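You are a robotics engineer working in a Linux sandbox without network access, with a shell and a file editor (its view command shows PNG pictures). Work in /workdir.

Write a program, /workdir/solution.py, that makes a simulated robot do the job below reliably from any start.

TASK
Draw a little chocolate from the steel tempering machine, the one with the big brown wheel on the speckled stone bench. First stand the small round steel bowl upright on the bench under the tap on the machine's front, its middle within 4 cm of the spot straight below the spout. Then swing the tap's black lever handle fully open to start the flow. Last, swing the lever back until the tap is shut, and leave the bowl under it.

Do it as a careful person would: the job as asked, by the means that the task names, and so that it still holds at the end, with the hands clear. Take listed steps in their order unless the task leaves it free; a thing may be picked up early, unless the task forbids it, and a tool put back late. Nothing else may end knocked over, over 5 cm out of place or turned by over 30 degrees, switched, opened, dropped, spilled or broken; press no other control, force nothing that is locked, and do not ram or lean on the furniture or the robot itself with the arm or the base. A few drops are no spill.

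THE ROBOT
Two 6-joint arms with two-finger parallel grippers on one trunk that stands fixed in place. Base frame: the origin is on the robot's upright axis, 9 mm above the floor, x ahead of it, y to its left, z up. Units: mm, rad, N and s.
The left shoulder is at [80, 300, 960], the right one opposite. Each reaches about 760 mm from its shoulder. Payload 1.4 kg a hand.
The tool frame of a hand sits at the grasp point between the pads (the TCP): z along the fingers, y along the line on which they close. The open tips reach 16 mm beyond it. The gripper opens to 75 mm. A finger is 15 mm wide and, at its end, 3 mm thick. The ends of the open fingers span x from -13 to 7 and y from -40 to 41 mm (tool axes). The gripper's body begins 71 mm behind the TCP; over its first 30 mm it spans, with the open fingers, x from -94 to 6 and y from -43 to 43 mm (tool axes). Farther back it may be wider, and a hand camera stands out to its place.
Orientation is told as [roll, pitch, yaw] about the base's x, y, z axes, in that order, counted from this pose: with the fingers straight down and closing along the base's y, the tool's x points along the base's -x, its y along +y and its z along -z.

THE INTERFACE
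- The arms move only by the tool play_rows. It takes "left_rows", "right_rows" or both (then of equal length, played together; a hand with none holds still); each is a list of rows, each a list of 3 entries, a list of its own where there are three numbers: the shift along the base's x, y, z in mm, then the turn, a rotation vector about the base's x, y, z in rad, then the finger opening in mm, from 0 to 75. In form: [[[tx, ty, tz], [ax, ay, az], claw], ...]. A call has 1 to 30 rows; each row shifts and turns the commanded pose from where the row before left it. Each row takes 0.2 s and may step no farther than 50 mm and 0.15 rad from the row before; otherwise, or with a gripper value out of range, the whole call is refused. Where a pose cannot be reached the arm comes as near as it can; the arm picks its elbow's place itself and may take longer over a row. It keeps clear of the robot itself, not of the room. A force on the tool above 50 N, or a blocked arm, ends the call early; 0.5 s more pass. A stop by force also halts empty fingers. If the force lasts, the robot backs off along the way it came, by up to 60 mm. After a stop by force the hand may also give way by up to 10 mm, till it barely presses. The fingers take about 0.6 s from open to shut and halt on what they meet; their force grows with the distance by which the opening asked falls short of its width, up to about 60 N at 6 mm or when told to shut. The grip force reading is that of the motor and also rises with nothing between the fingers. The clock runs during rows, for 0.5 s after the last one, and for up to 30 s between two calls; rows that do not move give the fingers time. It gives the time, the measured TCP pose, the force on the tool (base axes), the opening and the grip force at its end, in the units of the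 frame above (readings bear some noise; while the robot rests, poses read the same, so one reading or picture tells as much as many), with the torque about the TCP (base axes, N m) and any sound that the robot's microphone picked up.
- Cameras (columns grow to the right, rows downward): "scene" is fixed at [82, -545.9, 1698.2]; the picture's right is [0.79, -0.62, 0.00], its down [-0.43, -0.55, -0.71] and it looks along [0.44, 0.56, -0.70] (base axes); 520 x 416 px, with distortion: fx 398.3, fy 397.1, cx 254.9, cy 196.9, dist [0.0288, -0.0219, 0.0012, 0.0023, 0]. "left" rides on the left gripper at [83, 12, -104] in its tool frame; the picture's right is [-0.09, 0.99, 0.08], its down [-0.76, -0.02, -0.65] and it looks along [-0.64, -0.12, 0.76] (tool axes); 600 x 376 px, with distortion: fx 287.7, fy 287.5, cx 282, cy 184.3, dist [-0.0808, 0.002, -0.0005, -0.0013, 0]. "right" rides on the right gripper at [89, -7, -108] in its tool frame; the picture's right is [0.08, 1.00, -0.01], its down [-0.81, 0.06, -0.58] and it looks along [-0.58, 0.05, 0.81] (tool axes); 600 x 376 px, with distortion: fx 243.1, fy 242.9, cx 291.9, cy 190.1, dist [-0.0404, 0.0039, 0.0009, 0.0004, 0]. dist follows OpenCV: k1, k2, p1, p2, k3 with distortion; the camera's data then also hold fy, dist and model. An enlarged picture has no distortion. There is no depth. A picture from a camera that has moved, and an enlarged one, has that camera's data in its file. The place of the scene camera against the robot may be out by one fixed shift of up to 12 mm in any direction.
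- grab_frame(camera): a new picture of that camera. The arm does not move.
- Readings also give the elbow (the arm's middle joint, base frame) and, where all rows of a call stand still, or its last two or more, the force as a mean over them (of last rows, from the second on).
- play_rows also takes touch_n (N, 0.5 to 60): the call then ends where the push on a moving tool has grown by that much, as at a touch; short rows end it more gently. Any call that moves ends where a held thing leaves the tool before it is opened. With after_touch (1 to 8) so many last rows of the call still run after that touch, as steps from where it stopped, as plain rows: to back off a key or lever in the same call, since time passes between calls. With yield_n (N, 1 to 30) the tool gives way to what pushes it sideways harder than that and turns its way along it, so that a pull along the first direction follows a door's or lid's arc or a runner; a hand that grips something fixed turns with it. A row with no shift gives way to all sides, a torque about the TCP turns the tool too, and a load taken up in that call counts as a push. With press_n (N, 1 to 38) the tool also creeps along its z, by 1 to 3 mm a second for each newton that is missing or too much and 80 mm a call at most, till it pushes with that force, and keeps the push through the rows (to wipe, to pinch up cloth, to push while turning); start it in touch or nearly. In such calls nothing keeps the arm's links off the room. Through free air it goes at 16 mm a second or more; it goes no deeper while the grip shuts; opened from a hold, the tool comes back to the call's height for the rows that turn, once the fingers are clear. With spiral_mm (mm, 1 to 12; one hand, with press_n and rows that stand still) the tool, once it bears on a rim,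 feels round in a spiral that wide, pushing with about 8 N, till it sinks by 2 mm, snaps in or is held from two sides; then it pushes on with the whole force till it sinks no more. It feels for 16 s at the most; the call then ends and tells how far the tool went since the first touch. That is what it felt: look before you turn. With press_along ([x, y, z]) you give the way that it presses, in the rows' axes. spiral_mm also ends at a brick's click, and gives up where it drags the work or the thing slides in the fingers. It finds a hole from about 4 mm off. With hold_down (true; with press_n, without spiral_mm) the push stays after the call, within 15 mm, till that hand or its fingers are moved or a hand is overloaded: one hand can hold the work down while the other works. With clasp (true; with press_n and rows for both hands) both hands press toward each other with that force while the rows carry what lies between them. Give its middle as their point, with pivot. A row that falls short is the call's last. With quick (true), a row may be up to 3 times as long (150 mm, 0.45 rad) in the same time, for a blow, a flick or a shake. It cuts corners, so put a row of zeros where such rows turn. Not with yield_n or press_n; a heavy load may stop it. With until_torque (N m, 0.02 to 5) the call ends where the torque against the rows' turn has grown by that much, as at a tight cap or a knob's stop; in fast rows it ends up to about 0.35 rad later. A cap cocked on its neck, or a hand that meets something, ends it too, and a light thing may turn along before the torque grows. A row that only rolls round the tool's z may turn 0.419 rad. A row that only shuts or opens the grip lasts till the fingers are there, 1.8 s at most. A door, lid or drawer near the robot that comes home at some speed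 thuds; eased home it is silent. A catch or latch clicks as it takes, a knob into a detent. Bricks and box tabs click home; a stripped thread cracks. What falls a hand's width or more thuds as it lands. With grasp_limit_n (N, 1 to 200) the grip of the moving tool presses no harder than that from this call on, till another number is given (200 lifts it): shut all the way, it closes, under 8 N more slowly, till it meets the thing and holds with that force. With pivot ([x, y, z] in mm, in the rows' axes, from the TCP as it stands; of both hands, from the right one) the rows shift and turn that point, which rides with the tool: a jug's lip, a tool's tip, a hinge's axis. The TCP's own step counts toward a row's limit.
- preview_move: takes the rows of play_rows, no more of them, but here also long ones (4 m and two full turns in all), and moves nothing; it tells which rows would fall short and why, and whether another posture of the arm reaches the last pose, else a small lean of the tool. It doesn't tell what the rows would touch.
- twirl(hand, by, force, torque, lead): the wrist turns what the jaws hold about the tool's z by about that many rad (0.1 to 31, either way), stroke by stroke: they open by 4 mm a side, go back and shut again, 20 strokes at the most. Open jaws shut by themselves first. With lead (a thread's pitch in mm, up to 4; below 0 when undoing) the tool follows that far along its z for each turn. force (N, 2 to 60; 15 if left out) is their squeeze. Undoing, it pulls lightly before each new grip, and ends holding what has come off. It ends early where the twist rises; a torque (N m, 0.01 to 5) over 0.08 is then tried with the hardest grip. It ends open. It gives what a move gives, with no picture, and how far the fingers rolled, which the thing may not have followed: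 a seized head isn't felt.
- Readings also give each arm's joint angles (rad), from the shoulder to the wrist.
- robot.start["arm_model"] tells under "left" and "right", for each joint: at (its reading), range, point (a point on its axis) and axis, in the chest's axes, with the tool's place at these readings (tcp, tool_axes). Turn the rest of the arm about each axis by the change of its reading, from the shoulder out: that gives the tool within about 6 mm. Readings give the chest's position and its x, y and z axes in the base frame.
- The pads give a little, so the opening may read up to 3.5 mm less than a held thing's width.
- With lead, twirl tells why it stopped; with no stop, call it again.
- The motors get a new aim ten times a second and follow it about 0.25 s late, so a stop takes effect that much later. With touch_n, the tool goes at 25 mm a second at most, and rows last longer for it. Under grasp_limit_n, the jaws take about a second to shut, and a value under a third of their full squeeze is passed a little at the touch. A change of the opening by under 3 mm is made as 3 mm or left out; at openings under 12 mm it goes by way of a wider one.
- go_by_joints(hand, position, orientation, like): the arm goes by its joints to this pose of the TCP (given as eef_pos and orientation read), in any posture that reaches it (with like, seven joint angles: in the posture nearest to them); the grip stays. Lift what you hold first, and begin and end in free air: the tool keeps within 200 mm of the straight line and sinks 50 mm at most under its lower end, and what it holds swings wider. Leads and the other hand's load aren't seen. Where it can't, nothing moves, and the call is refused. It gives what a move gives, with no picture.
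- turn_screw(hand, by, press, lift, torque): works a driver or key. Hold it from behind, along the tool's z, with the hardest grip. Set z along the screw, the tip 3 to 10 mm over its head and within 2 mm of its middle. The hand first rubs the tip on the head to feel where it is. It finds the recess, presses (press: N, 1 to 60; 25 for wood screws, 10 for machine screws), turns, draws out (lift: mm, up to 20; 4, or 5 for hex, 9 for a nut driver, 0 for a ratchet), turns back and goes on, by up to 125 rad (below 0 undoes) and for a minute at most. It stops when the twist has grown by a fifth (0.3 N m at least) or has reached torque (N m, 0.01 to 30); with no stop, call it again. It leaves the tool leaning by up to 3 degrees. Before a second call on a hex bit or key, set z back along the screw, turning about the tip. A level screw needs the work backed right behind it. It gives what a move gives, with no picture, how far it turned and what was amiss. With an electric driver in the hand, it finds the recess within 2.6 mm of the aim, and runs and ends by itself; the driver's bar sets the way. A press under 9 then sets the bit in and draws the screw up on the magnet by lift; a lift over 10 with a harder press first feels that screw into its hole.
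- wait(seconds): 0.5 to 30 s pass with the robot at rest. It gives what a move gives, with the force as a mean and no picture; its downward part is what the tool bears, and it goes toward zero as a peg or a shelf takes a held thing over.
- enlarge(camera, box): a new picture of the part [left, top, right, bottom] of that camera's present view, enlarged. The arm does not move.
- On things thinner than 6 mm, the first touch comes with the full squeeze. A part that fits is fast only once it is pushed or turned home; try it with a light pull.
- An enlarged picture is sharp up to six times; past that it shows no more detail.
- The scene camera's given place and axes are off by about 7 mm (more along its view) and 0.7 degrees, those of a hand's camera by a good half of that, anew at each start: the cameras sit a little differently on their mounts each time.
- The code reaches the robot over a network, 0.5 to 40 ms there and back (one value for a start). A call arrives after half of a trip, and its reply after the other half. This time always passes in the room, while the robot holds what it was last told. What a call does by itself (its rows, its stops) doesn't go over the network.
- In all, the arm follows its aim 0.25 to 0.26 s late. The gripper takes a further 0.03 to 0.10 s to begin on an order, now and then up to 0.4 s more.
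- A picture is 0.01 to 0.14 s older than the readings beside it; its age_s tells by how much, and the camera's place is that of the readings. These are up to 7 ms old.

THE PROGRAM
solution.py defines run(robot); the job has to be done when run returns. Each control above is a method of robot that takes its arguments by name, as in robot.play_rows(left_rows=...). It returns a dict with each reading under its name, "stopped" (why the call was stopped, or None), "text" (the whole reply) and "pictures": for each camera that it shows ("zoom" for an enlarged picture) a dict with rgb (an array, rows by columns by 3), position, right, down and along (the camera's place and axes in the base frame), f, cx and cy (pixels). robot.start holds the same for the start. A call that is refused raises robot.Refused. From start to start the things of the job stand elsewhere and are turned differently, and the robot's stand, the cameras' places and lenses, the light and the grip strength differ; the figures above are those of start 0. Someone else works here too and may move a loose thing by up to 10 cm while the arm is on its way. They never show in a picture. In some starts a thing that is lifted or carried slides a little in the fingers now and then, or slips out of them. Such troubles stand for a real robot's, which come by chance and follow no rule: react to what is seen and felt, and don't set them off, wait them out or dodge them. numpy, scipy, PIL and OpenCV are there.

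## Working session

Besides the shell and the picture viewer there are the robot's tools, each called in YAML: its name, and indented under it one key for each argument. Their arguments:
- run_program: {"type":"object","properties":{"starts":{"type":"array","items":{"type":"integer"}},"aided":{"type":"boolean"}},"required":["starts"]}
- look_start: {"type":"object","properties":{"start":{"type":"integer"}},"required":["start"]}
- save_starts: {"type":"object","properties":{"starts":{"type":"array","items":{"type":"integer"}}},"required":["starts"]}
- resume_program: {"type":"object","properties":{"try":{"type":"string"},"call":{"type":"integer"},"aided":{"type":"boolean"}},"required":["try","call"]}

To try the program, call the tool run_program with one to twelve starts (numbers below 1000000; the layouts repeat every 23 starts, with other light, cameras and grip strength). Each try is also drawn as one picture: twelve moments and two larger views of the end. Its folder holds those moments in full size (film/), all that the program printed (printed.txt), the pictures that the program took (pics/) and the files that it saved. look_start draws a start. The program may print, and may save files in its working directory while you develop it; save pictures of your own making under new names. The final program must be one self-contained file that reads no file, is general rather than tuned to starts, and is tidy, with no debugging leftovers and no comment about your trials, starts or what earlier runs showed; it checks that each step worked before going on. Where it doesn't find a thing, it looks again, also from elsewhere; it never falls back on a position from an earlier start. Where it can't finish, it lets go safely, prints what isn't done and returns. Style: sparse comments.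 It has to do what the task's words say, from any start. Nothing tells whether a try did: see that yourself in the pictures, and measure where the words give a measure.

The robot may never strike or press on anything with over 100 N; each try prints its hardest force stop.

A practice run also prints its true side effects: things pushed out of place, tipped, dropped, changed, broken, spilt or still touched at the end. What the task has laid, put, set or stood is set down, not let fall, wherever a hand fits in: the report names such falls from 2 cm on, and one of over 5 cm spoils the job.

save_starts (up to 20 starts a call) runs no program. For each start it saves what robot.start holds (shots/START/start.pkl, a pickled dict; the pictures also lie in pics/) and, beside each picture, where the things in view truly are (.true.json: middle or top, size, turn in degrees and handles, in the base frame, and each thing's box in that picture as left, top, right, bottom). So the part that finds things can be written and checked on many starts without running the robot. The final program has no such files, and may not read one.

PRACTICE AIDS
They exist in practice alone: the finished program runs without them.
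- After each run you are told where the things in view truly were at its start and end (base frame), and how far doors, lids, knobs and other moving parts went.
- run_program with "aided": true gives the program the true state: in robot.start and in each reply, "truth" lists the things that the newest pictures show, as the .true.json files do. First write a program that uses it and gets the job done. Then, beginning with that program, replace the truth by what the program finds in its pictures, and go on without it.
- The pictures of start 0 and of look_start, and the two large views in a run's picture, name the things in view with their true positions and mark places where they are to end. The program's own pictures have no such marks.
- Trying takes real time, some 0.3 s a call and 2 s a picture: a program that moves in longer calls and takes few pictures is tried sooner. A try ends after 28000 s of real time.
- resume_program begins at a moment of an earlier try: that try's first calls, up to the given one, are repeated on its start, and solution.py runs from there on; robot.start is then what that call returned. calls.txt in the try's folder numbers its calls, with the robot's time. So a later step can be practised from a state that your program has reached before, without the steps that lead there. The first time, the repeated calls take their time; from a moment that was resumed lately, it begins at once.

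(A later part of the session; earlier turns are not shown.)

run_program:
  starts: [462,463,465,467,470,473,474,475]

```text
start 462: the program ran to its end; ended at 185 s after 219 calls; force stops 0; side effects: none; picture: runs/021_start462/film.png
truly, at the start (base frame, mm): 
truly, at the end (base frame, mm): ganache bowl middle [669.0, -17.0, 834.0], turned 86.0 degrees; spot under the chocolate tap top [681.0, -28.0, 806.0], turned -96.0 degrees; chocolate tempering machine tap middle [690.0, -29.0, 1018.0], turned to -0.0 degrees (shut 0.0, open 50.0)
truly, parts that move: chocolate tempering machine tap turns from 0 (shut) to 50 (open) degrees: 0 at the start, 0 to 0 on the way, -0 at the end; chocolate tempering machine heat dial turns from 0 (shut) to 120 (open) degrees: 60 at the start, 60 to 60 on the way, 60 at the end; chocolate tempering machine wheel switch turns from 0 (shut) to 90 (open) degrees: 0 at the start, 0 to 0 on the way, 0 at the end; chocolate bench first drawer slides from 0 (shut) to 326 (open) mm: 0 at the start, 0 to 0 on the way, 0 at the end
The bowl stands under the tap with chocolate in it, and the tap is shut.

start 463: the program ran to its end; ended at 197 s after 220 calls; force stops 0; side effects: none; picture: runs/021_start463/film.png
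truly, at the start (base frame, mm): ganache bowl middle [184.0, 625.0, 967.0], turned 150.0 degrees; spot under the chocolate tap top [376.0, 581.0, 936.0], turned -40.0 degrees; chocolate tempering machine tap middle [382.0, 588.0, 1178.0], turned to 0.0 degrees (shut 0.0, open 50.0); filled chocolate mould middle [602.0, 339.0, 946.0], turned 150.0 degrees; chocolate bench second drawer middle [614.0, 379.0, 806.0], slid to 0.0 (shut 0.0, open 341.0); couverture block middle [642.0, 533.0, 950.0], turned 173.0 degrees; vibrating table speed dial middle [805.0, 234.0, 985.0], turned to 0.0 degrees (shut 0.0, open 120.0)
truly, at the end (base frame, mm): ganache bowl middle [365.0, 573.0, 967.0], turned 128.0 degrees; chocolate tempering machine tap middle [382.0, 588.0, 1178.0], turned to -0.0 degrees (shut 0.0, open 50.0)
truly, parts that move: chocolate tempering machine tap turns from 0 (shut) to 50 (open) degrees: 0 at the start, 0 to 50 on the way, -0 at the end; chocolate bench second drawer slides from 0 (shut) to 341 (open) mm: 0 at the start, 0 to 0 on the way, 0 at the end; vibrating table speed dial turns from 0 (shut) to 120 (open) degrees: 0 at the start, 0 to 0 on the way, 0 at the end; chocolate tempering machine wheel switch turns from 0 (shut) to 90 (open) degrees: 0 at the start, 0 to 0 on the way, 0 at the end; chocolate tempering machine heat dial turns from 0 (shut) to 120 (open) degrees: 60 at the start, 60 to 60 on the way, 60 at the end; chocolate bench first drawer slides from 0 (shut) to 341 (open) mm: 0 at the start, 0 to 0 on the way, 0 at the end; chocolate tempering machine wheel turns from 0 (shut) to 360 (open) degrees: -0 at the start, -0 to -0 on the way, -0 at the end
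The bowl stands under the tap with chocolate in it, and the tap is shut.

start 465: the program ran to its end; ended at 176 s after 220 calls; force stops 0; side effects: none; picture: runs/021_start465/film.png
truly, at the start (base frame, mm): ganache bowl middle [541.0, -286.0, 980.0], turned 53.0 degrees; spot under the chocolate tap top [537.0, -426.0, 948.0], turned -130.0 degrees; chocolate tempering machine tap middle [545.0, -432.0, 1196.0], turned to 0.0 degrees (shut 0.0, open 50.0); chocolate bench first drawer middle [648.0, -288.0, 816.0], slid to 0.0 (shut 0.0, open 362.0); hot bench fourth drawer middle [480.0, 674.0, 816.0], slid to 0.0 (shut 0.0, open 362.0); chocolate tempering machine wheel switch middle [692.0, -334.0, 1043.0], turned to 0.0 degrees (shut 0.0, open 90.0); chocolate bench second drawer middle [323.0, -679.0, 816.0], slid to 0.0 (shut 0.0, open 362.0)
truly, at the end (base frame, mm): ganache bowl middle [528.0, -419.0, 980.0], turned 52.0 degrees; spot under the chocolate tap top [537.0, -426.0, 948.0], turned -130.0 degrees; chocolate tempering machine tap middle [545.0, -432.0, 1196.0], turned to -0.0 degrees (shut 0.0, open 50.0); ice cream churn start button middle [562.0, 547.0, 1363.0], slid to -0.0 (shut 0.0, open 4.0); ice cream churn stop button middle [598.0, 518.0, 1363.0], slid to -0.0 (shut 0.0, open 4.0); ice cream churn door middle [482.0, 647.0, 1146.0], turned to 0.0 degrees (shut 0.0, open 110.0)
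truly, parts that move: chocolate tempering machine tap turns from 0 (shut) to 50 (open) degrees: 0 at the start, 0 to 50 on the way, -0 at the end; chocolate bench first drawer slides from 0 (shut) to 362 (open) mm: 0 at the start, 0 to 0 on the way, 0 at the end; hot bench fourth drawer slides from 0 (shut) to 362 (open) mm: 0 at the start, 0 to 0 on the way, 0 at the end; chocolate tempering machine wheel switch turns from 0 (shut) to 90 (open) degrees: 0 at the start, 0 to 0 on the way, 0 at the end; chocolate bench second drawer slides from 0 (shut) to 362 (open) mm: 0 at the start, 0 to 0 on the way, 0 at the end; ice cream churn door turns from 0 (shut) to 110 (open) degrees: 0 at the start, 0 to 0 on the way, 0 at the end; chocolate tempering machine heat dial turns from 0 (shut) to 120 (open) degrees: 60 at the start, 60 to 60 on the way, 60 at the end; ice cream churn start button slides from 0 (shut) to 4 (open) mm: -0 at the start, -0 to -0 on the way, -0 at the end
The bowl stands under the tap with chocolate in it, and the tap is shut.

start 467: the program ran to its end; ended at 191 s after 223 calls; force stops 0; side effects: none; picture: runs/021_start467/film.png
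truly, at the start (base frame, mm): 
truly, at the end (base frame, mm): ganache bowl middle [622.0, -23.0, 815.0], turned 63.0 degrees; spot under the chocolate tap top [639.0, -25.0, 789.0], turned -84.0 degrees; chocolate tempering machine tap middle [648.0, -24.0, 993.0], turned to 0.0 degrees (shut 0.0, open 50.0)
truly, parts that move: chocolate tempering machine tap turns from 0 (shut) to 50 (open) degrees: 0 at the start, 0 to 0 on the way, 0 at the end; ice cream churn stop button slides from 0 (shut) to 4 (open) mm: -0 at the start, -0 to -0 on the way, -0 at the end; chocolate tempering machine heat dial turns from 0 (shut) to 120 (open) degrees: 60 at the start, 60 to 60 on the way, 60 at the end; chocolate tempering machine wheel switch turns from 0 (shut) to 90 (open) degrees: -0 at the start, -0 to -0 on the way, -0 at the end; chocolate bench first drawer slides from 0 (shut) to 324 (open) mm: 0 at the start, 0 to 0 on the way, 0 at the end
The bowl stands under the tap with chocolate in it, and the tap is shut.

start 470: the program ran to its end; ended at 187 s after 221 calls; force stops 0; side effects: none; picture: runs/021_start470/film.png
truly, at the start (base frame, mm): ganache bowl middle [565.0, 278.0, 930.0], turned 108.0 degrees; spot under the chocolate tap top [651.0, -48.0, 900.0], turned -89.0 degrees; chocolate tempering machine tap middle [661.0, -48.0, 1132.0], turned to 0.0 degrees (shut 0.0, open 50.0); filled chocolate mould middle [614.0, -226.0, 910.0], turned 56.0 degrees; chocolate bench second drawer middle [654.0, -354.0, 776.0], slid to 0.0 (shut 0.0, open 334.0); chocolate bench first drawer middle [646.0, 115.0, 776.0], slid to 0.0 (shut 0.0, open 334.0)
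truly, at the end (base frame, mm): ganache bowl middle [650.0, -31.0, 930.0], turned 85.0 degrees; spot under the chocolate tap top [651.0, -48.0, 900.0], turned -89.0 degrees; chocolate tempering machine tap middle [661.0, -48.0, 1132.0], turned to -0.0 degrees (shut 0.0, open 50.0)
truly, parts that move: chocolate tempering machine tap turns from 0 (shut) to 50 (open) degrees: 0 at the start, 0 to 50 on the way, -0 at the end; chocolate bench second drawer slides from 0 (shut) to 334 (open) mm: 0 at the start, 0 to 0 on the way, 0 at the end; chocolate bench first drawer slides from 0 (shut) to 334 (open) mm: 0 at the start, 0 to 0 on the way, 0 at the end; chocolate tempering machine heat dial turns from 0 (shut) to 120 (open) degrees: 60 at the start, 60 to 60 on the way, 60 at the end; chocolate tempering machine wheel switch turns from 0 (shut) to 90 (open) degrees: 0 at the start, 0 to 0 on the way, 0 at the end; chocolate tempering machine wheel turns from 0 (shut) to 360 (open) degrees: -0 at the start, -0 to -0 on the way, -0 at the end
The bowl stands under the tap with chocolate in it, and the tap is shut.

start 473: the program ran to its end; ended at 187 s after 221 calls; force stops 0; side effects: none; picture: runs/021_start473/film.png
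truly, at the start (base frame, mm): ganache bowl middle [594.0, 47.0, 927.0], turned 83.0 degrees; chocolate tempering machine tap middle [698.0, -26.0, 1131.0], turned to 0.0 degrees (shut 0.0, open 50.0); extract bottle middle [541.0, -176.0, 953.0], turned -146.0 degrees; filled chocolate mould middle [605.0, -502.0, 907.0], turned 55.0 degrees; chocolate bench second drawer middle [670.0, -366.0, 771.0], slid to 0.0 (shut 0.0, open 372.0); drink bottle middle [703.0, 206.0, 990.0], turned -155.0 degrees; jam jar middle [736.0, -272.0, 942.0], turned -33.0 degrees; chocolate bench first drawer middle [693.0, 157.0, 771.0], slid to 0.0 (shut 0.0, open 372.0); chocolate tempering machine heat dial middle [762.0, 235.0, 987.0], turned to 60.0 degrees (shut 0.0, open 120.0); chocolate tempering machine wheel switch middle [758.0, 146.0, 987.0], turned to -0.0 degrees (shut 0.0, open 90.0); vibrating table speed dial middle [671.0, -628.0, 945.0], turned to -0.0 degrees (shut 0.0, open 120.0); couverture block middle [840.0, -345.0, 910.0], turned 53.0 degrees
truly, at the end (base frame, mm): ganache bowl middle [677.0, -32.0, 927.0], turned 85.0 degrees; spot under the chocolate tap top [687.0, -26.0, 897.0], turned -93.0 degrees; chocolate tempering machine tap middle [698.0, -26.0, 1131.0], turned to -0.0 degrees (shut 0.0, open 50.0); extract bottle middle [541.0, -176.0, 953.0], turned -146.0 degrees
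truly, parts that move: chocolate tempering machine tap turns from 0 (shut) to 50 (open) degrees: 0 at the start, 0 to 50 on the way, -0 at the end; chocolate bench second drawer slides from 0 (shut) to 372 (open) mm: 0 at the start, 0 to 0 on the way, 0 at the end; chocolate bench first drawer slides from 0 (shut) to 372 (open) mm: 0 at the start, 0 to 0 on the way, 0 at the end; chocolate tempering machine heat dial turns from 0 (shut) to 120 (open) degrees: 60 at the start, 60 to 60 on the way, 60 at the end; chocolate tempering machine wheel switch turns from 0 (shut) to 90 (open) degrees: -0 at the start, -0 to -0 on the way, -0 at the end; vibrating table speed dial turns from 0 (shut) to 120 (open) degrees: -0 at the start, -0 to -0 on the way, -0 at the end; chocolate tempering machine wheel turns from 0 (shut) to 360 (open) degrees: -0 at the start, -0 to -0 on the way, -0 at the end
The bowl stands under the tap with chocolate in it, and the tap is shut.

start 474: the program ran to its end; ended at 252 s after 312 calls; force stops 0; side effects: none; picture: runs/021_start474/film.png
truly, at the start (base frame, mm): ganache bowl middle [610.0, 33.0, 842.0], turned 80.0 degrees; spot under the chocolate tap top [663.0, -102.0, 815.0], turned -95.0 degrees; chocolate tempering machine tap middle [673.0, -103.0, 1028.0], turned to 0.0 degrees (shut 0.0, open 50.0); extract bottle middle [539.0, -238.0, 862.0], turned -33.0 degrees; filled chocolate mould middle [582.0, -466.0, 824.0], turned 30.0 degrees; extract bottle middle [669.0, -300.0, 862.0], turned -17.0 degrees; chocolate bench second drawer middle [636.0, -411.0, 701.0], slid to 0.0 (shut 0.0, open 338.0); couverture block middle [761.0, -347.0, 827.0], turned 86.0 degrees; chocolate tempering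 machine heat dial middle [740.0, 133.0, 897.0], turned to 60.0 degrees (shut 0.0, open 120.0); chocolate bench first drawer middle [674.0, 63.0, 701.0], slid to 0.0 (shut 0.0, open 338.0); chocolate tempering machine wheel switch middle [733.0, 51.0, 897.0], turned to -0.0 degrees (shut 0.0, open 90.0); vibrating table speed dial middle [628.0, -649.0, 858.0], turned to -0.0 degrees (shut 0.0, open 120.0)
truly, at the end (base frame, mm): ganache bowl middle [647.0, -102.0, 842.0], turned 76.0 degrees; spot under the chocolate tap top [663.0, -102.0, 815.0], turned -95.0 degrees; chocolate tempering machine tap middle [673.0, -103.0, 1028.0], turned to -0.0 degrees (shut 0.0, open 50.0)
truly, parts that move: chocolate tempering machine tap turns from 0 (shut) to 50 (open) degrees: 0 at the start, 0 to 50 on the way, -0 at the end; chocolate bench second drawer slides from 0 (shut) to 338 (open) mm: 0 at the start, 0 to 0 on the way, 0 at the end; chocolate tempering machine heat dial turns from 0 (shut) to 120 (open) degrees: 60 at the start, 60 to 60 on the way, 60 at the end; chocolate bench first drawer slides from 0 (shut) to 338 (open) mm: 0 at the start, 0 to 0 on the way, 0 at the end; chocolate tempering machine wheel switch turns from 0 (shut) to 90 (open) degrees: -0 at the start, -0 to -0 on the way, -0 at the end; vibrating table speed dial turns from 0 (shut) to 120 (open) degrees: -0 at the start, -0 to -0 on the way, -0 at the end; ice cream churn start button slides from 0 (shut) to 4 (open) mm: -0 at the start, -0 to -0 on the way, -0 at the end; chocolate tempering machine wheel turns from 0 (shut) to 360 (open) degrees: -0 at the start, -0 to -0 on the way, -0 at the end
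The bowl stands under the tap with chocolate in it, and the tap is shut.

start 475: the program ran to its end; ended at 355 s after 427 calls; force stops 0; side effects: none; picture: runs/021_start475/film.png
truly, at the start (base frame, mm): ganache bowl middle [658.0, 118.0, 934.0], turned 97.0 degrees; spot under the chocolate tap top [703.0, -88.0, 904.0], turned -89.0 degrees; chocolate tempering machine tap middle [713.0, -88.0, 1137.0], turned to 0.0 degrees (shut 0.0, open 50.0); drink bottle middle [611.0, -300.0, 997.0], turned -42.0 degrees; filled chocolate mould middle [685.0, -376.0, 914.0], turned 46.0 degrees; chocolate bench second drawer middle [706.0, -391.0, 780.0], slid to 0.0 (shut 0.0, open 330.0); chocolate bench first drawer middle [698.0, 73.0, 780.0], slid to 0.0 (shut 0.0, open 330.0); chocolate tempering machine heat dial middle [756.0, 147.0, 994.0], turned to 60.0 degrees (shut 0.0, open 120.0); chocolate tempering machine wheel switch middle [757.0, 67.0, 994.0], turned to 0.0 degrees (shut 0.0, open 90.0)
truly, at the end (base frame, mm): ganache bowl middle [697.0, -90.0, 934.0], turned 90.0 degrees; chocolate tempering machine tap middle [713.0, -88.0, 1137.0], turned to 0.0 degrees (shut 0.0, open 50.0)
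truly, parts that move: chocolate tempering machine tap turns from 0 (shut) to 50 (open) degrees: 0 at the start, 0 to 50 on the way, 0 at the end; chocolate bench second drawer slides from 0 (shut) to 330 (open) mm: 0 at the start, 0 to 0 on the way, 0 at the end; chocolate bench first drawer slides from 0 (shut) to 330 (open) mm: 0 at the start, 0 to 0 on the way, 0 at the end; chocolate tempering machine heat dial turns from 0 (shut) to 120 (open) degrees: 60 at the start, 60 to 60 on the way, 60 at the end; chocolate tempering machine wheel switch turns from 0 (shut) to 90 (open) degrees: 0 at the start, 0 to 0 on the way, 0 at the end; ice cream churn door turns from 0 (shut) to 110 (open) degrees: 0 at the start, 0 to 0 on the way, 0 at the end; chocolate tempering machine wheel turns from 0 (shut) to 360 (open) degrees: -0 at the start, -0 to -0 on the way, -0 at the end
The bowl stands under the tap with chocolate in it, and the tap is shut.
```

View /workdir/runs/021_start462/film.png

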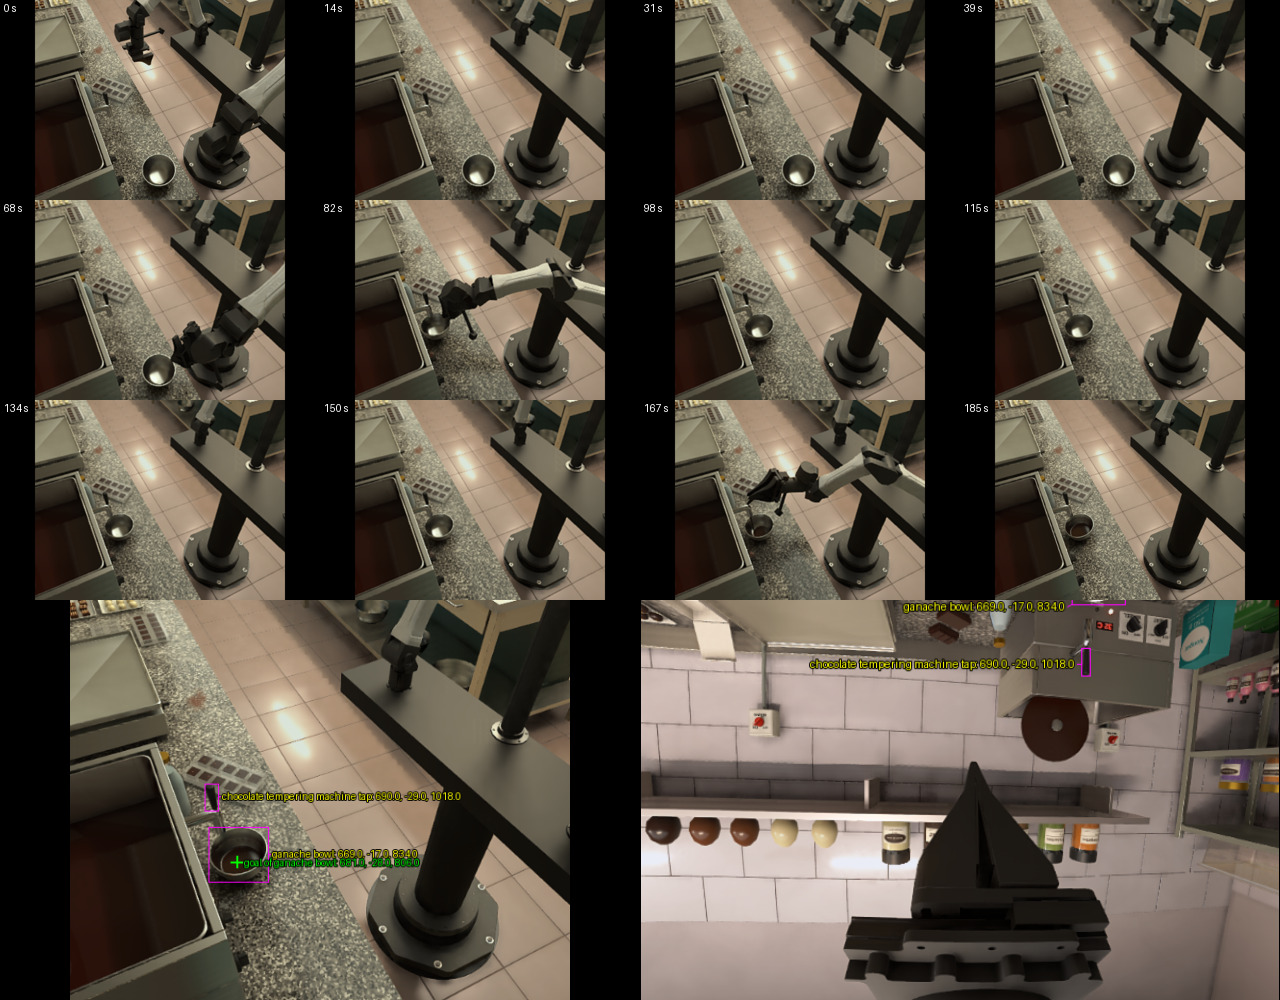

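View /workdir/runs/021_start467/film.png

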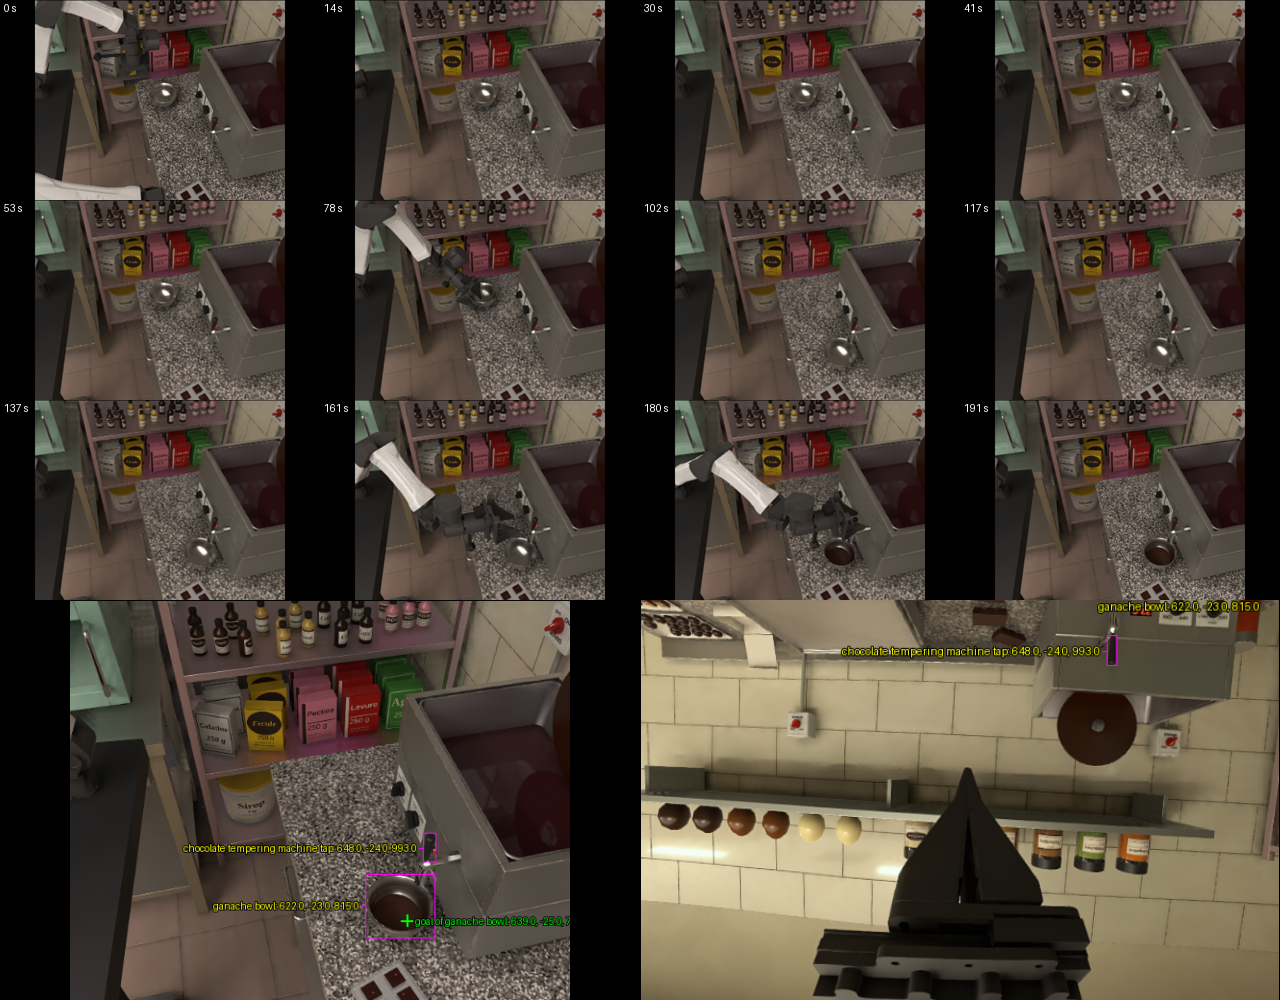

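```bash
cd /workdir && ls runs/021_start462 runs/021_start462/film; grep -v enlarge runs/021_start462/calls.txt | tail -22 | cut -c1-200; echo; grep -v enlarge runs/021_start467/calls.txt | tail -22 | cut -c1-200; echo;  grep -v enlarge runs/021_start475/calls.txt | cut -c1-110 | sed -n 10,80p
```

```text
runs/021_start462:
calls.txt
film
film.png
pics
printed.txt
solution.py

runs/021_start462/film:
00_0s.png
01_14s.png
02_31s.png
03_39s.png
04_68s.png
05_82s.png
06_98s.png
07_115s.png
08_134s.png
09_150s.png
10_167s.png
11_185s.png
156 125.5 s play_rows
166 128.9 s play_rows
176 133.8 s play_rows
177 150.3 s play_rows
198 158.3 s play_rows
201 159.4 s play_rows
202 160.1 s play_rows
203 160.8 s play_rows
204 162.7 s play_rows
205 163.4 s play_rows
206 164.9 s play_rows
207 166.8 s play_rows
208 167.5 s play_rows
209 168.2 s play_rows
210 170.6 s play_rows
211 171.2 s play_rows
212 171.9 s play_rows
213 172.9 s play_rows
214 174.2 s play_rows
215 175.5 s play_rows
216 181.1 s play_rows
219 185.2 s play_rows

169 132.5 s play_rows
179 136.8 s play_rows
180 153.0 s play_rows
201 161.4 s play_rows
204 162.5 s play_rows
205 163.2 s play_rows
206 163.9 s play_rows
207 165.8 s play_rows
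208 166.6 s play_rows
209 168.1 s play_rows
210 170.0 s play_rows
211 170.9 s play_rows
212 171.8 s play_rows
213 174.5 s play_rows
214 175.3 s play_rows
215 176.0 s play_rows
216 176.9 s play_rows
217 178.0 s play_rows
218 179.7 s play_rows
219 181.0 s play_rows
220 186.6 s play_rows
223 191.0 s play_rows

64 47.8 s play_rows
74 52.8 s play_rows
75 67.1 s play_rows
94 71.1 s play_rows
95 71.9 s play_rows
96 73.4 s play_rows
97 74.1 s play_rows
98 74.9 s play_rows
99 76.2 s play_rows
100 79.1 s play_rows
101 80.5 s play_rows
102 81.8 s play_rows
103 83.5 s play_rows
104 87.2 s play_rows
114 92.1 s play_rows
124 99.2 s play_rows
125 100.1 s play_rows
135 104.4 s play_rows
145 109.3 s play_rows
146 114.2 s play_rows
156 120.0 s play_rows
166 127.1 s play_rows
167 129.2 s play_rows
177 134.1 s play_rows
178 150.8 s play_rows
197 154.6 s play_rows
198 155.4 s play_rows
199 156.9 s play_rows
200 157.6 s play_rows
201 159.2 s play_rows
202 161.1 s play_rows
203 162.4 s play_rows
204 163.2 s play_rows
205 163.9 s play_rows
206 165.2 s play_rows
207 166.9 s play_rows
208 170.6 s play_rows
218 175.4 s play_rows
228 182.4 s play_rows
229 183.3 s play_rows
239 187.4 s play_rows
249 192.2 s play_rows
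250 197.1 s play_rows
260 202.8 s play_rows
270 209.9 s play_rows
271 212.0 s play_rows
281 216.9 s play_rows
282 235.0 s play_rows
301 238.9 s play_rows
302 239.7 s play_rows
303 241.2 s play_rows
304 241.9 s play_rows
305 243.5 s play_rows
306 246.6 s play_rows
307 247.9 s play_rows
308 248.7 s play_rows
309 250.8 s play_rows
310 252.6 s play_rows
311 256.4 s play_rows
321 261.2 s play_rows
331 268.3 s play_rows
332 269.3 s play_rows
342 273.3 s play_rows
352 278.2 s play_rows
353 283.1 s play_rows
363 288.8 s play_rows
373 295.8 s play_rows
374 298.0 s play_rows
384 302.8 s play_rows
385 320.3 s play_rows
406 327.8 s play_rows
```

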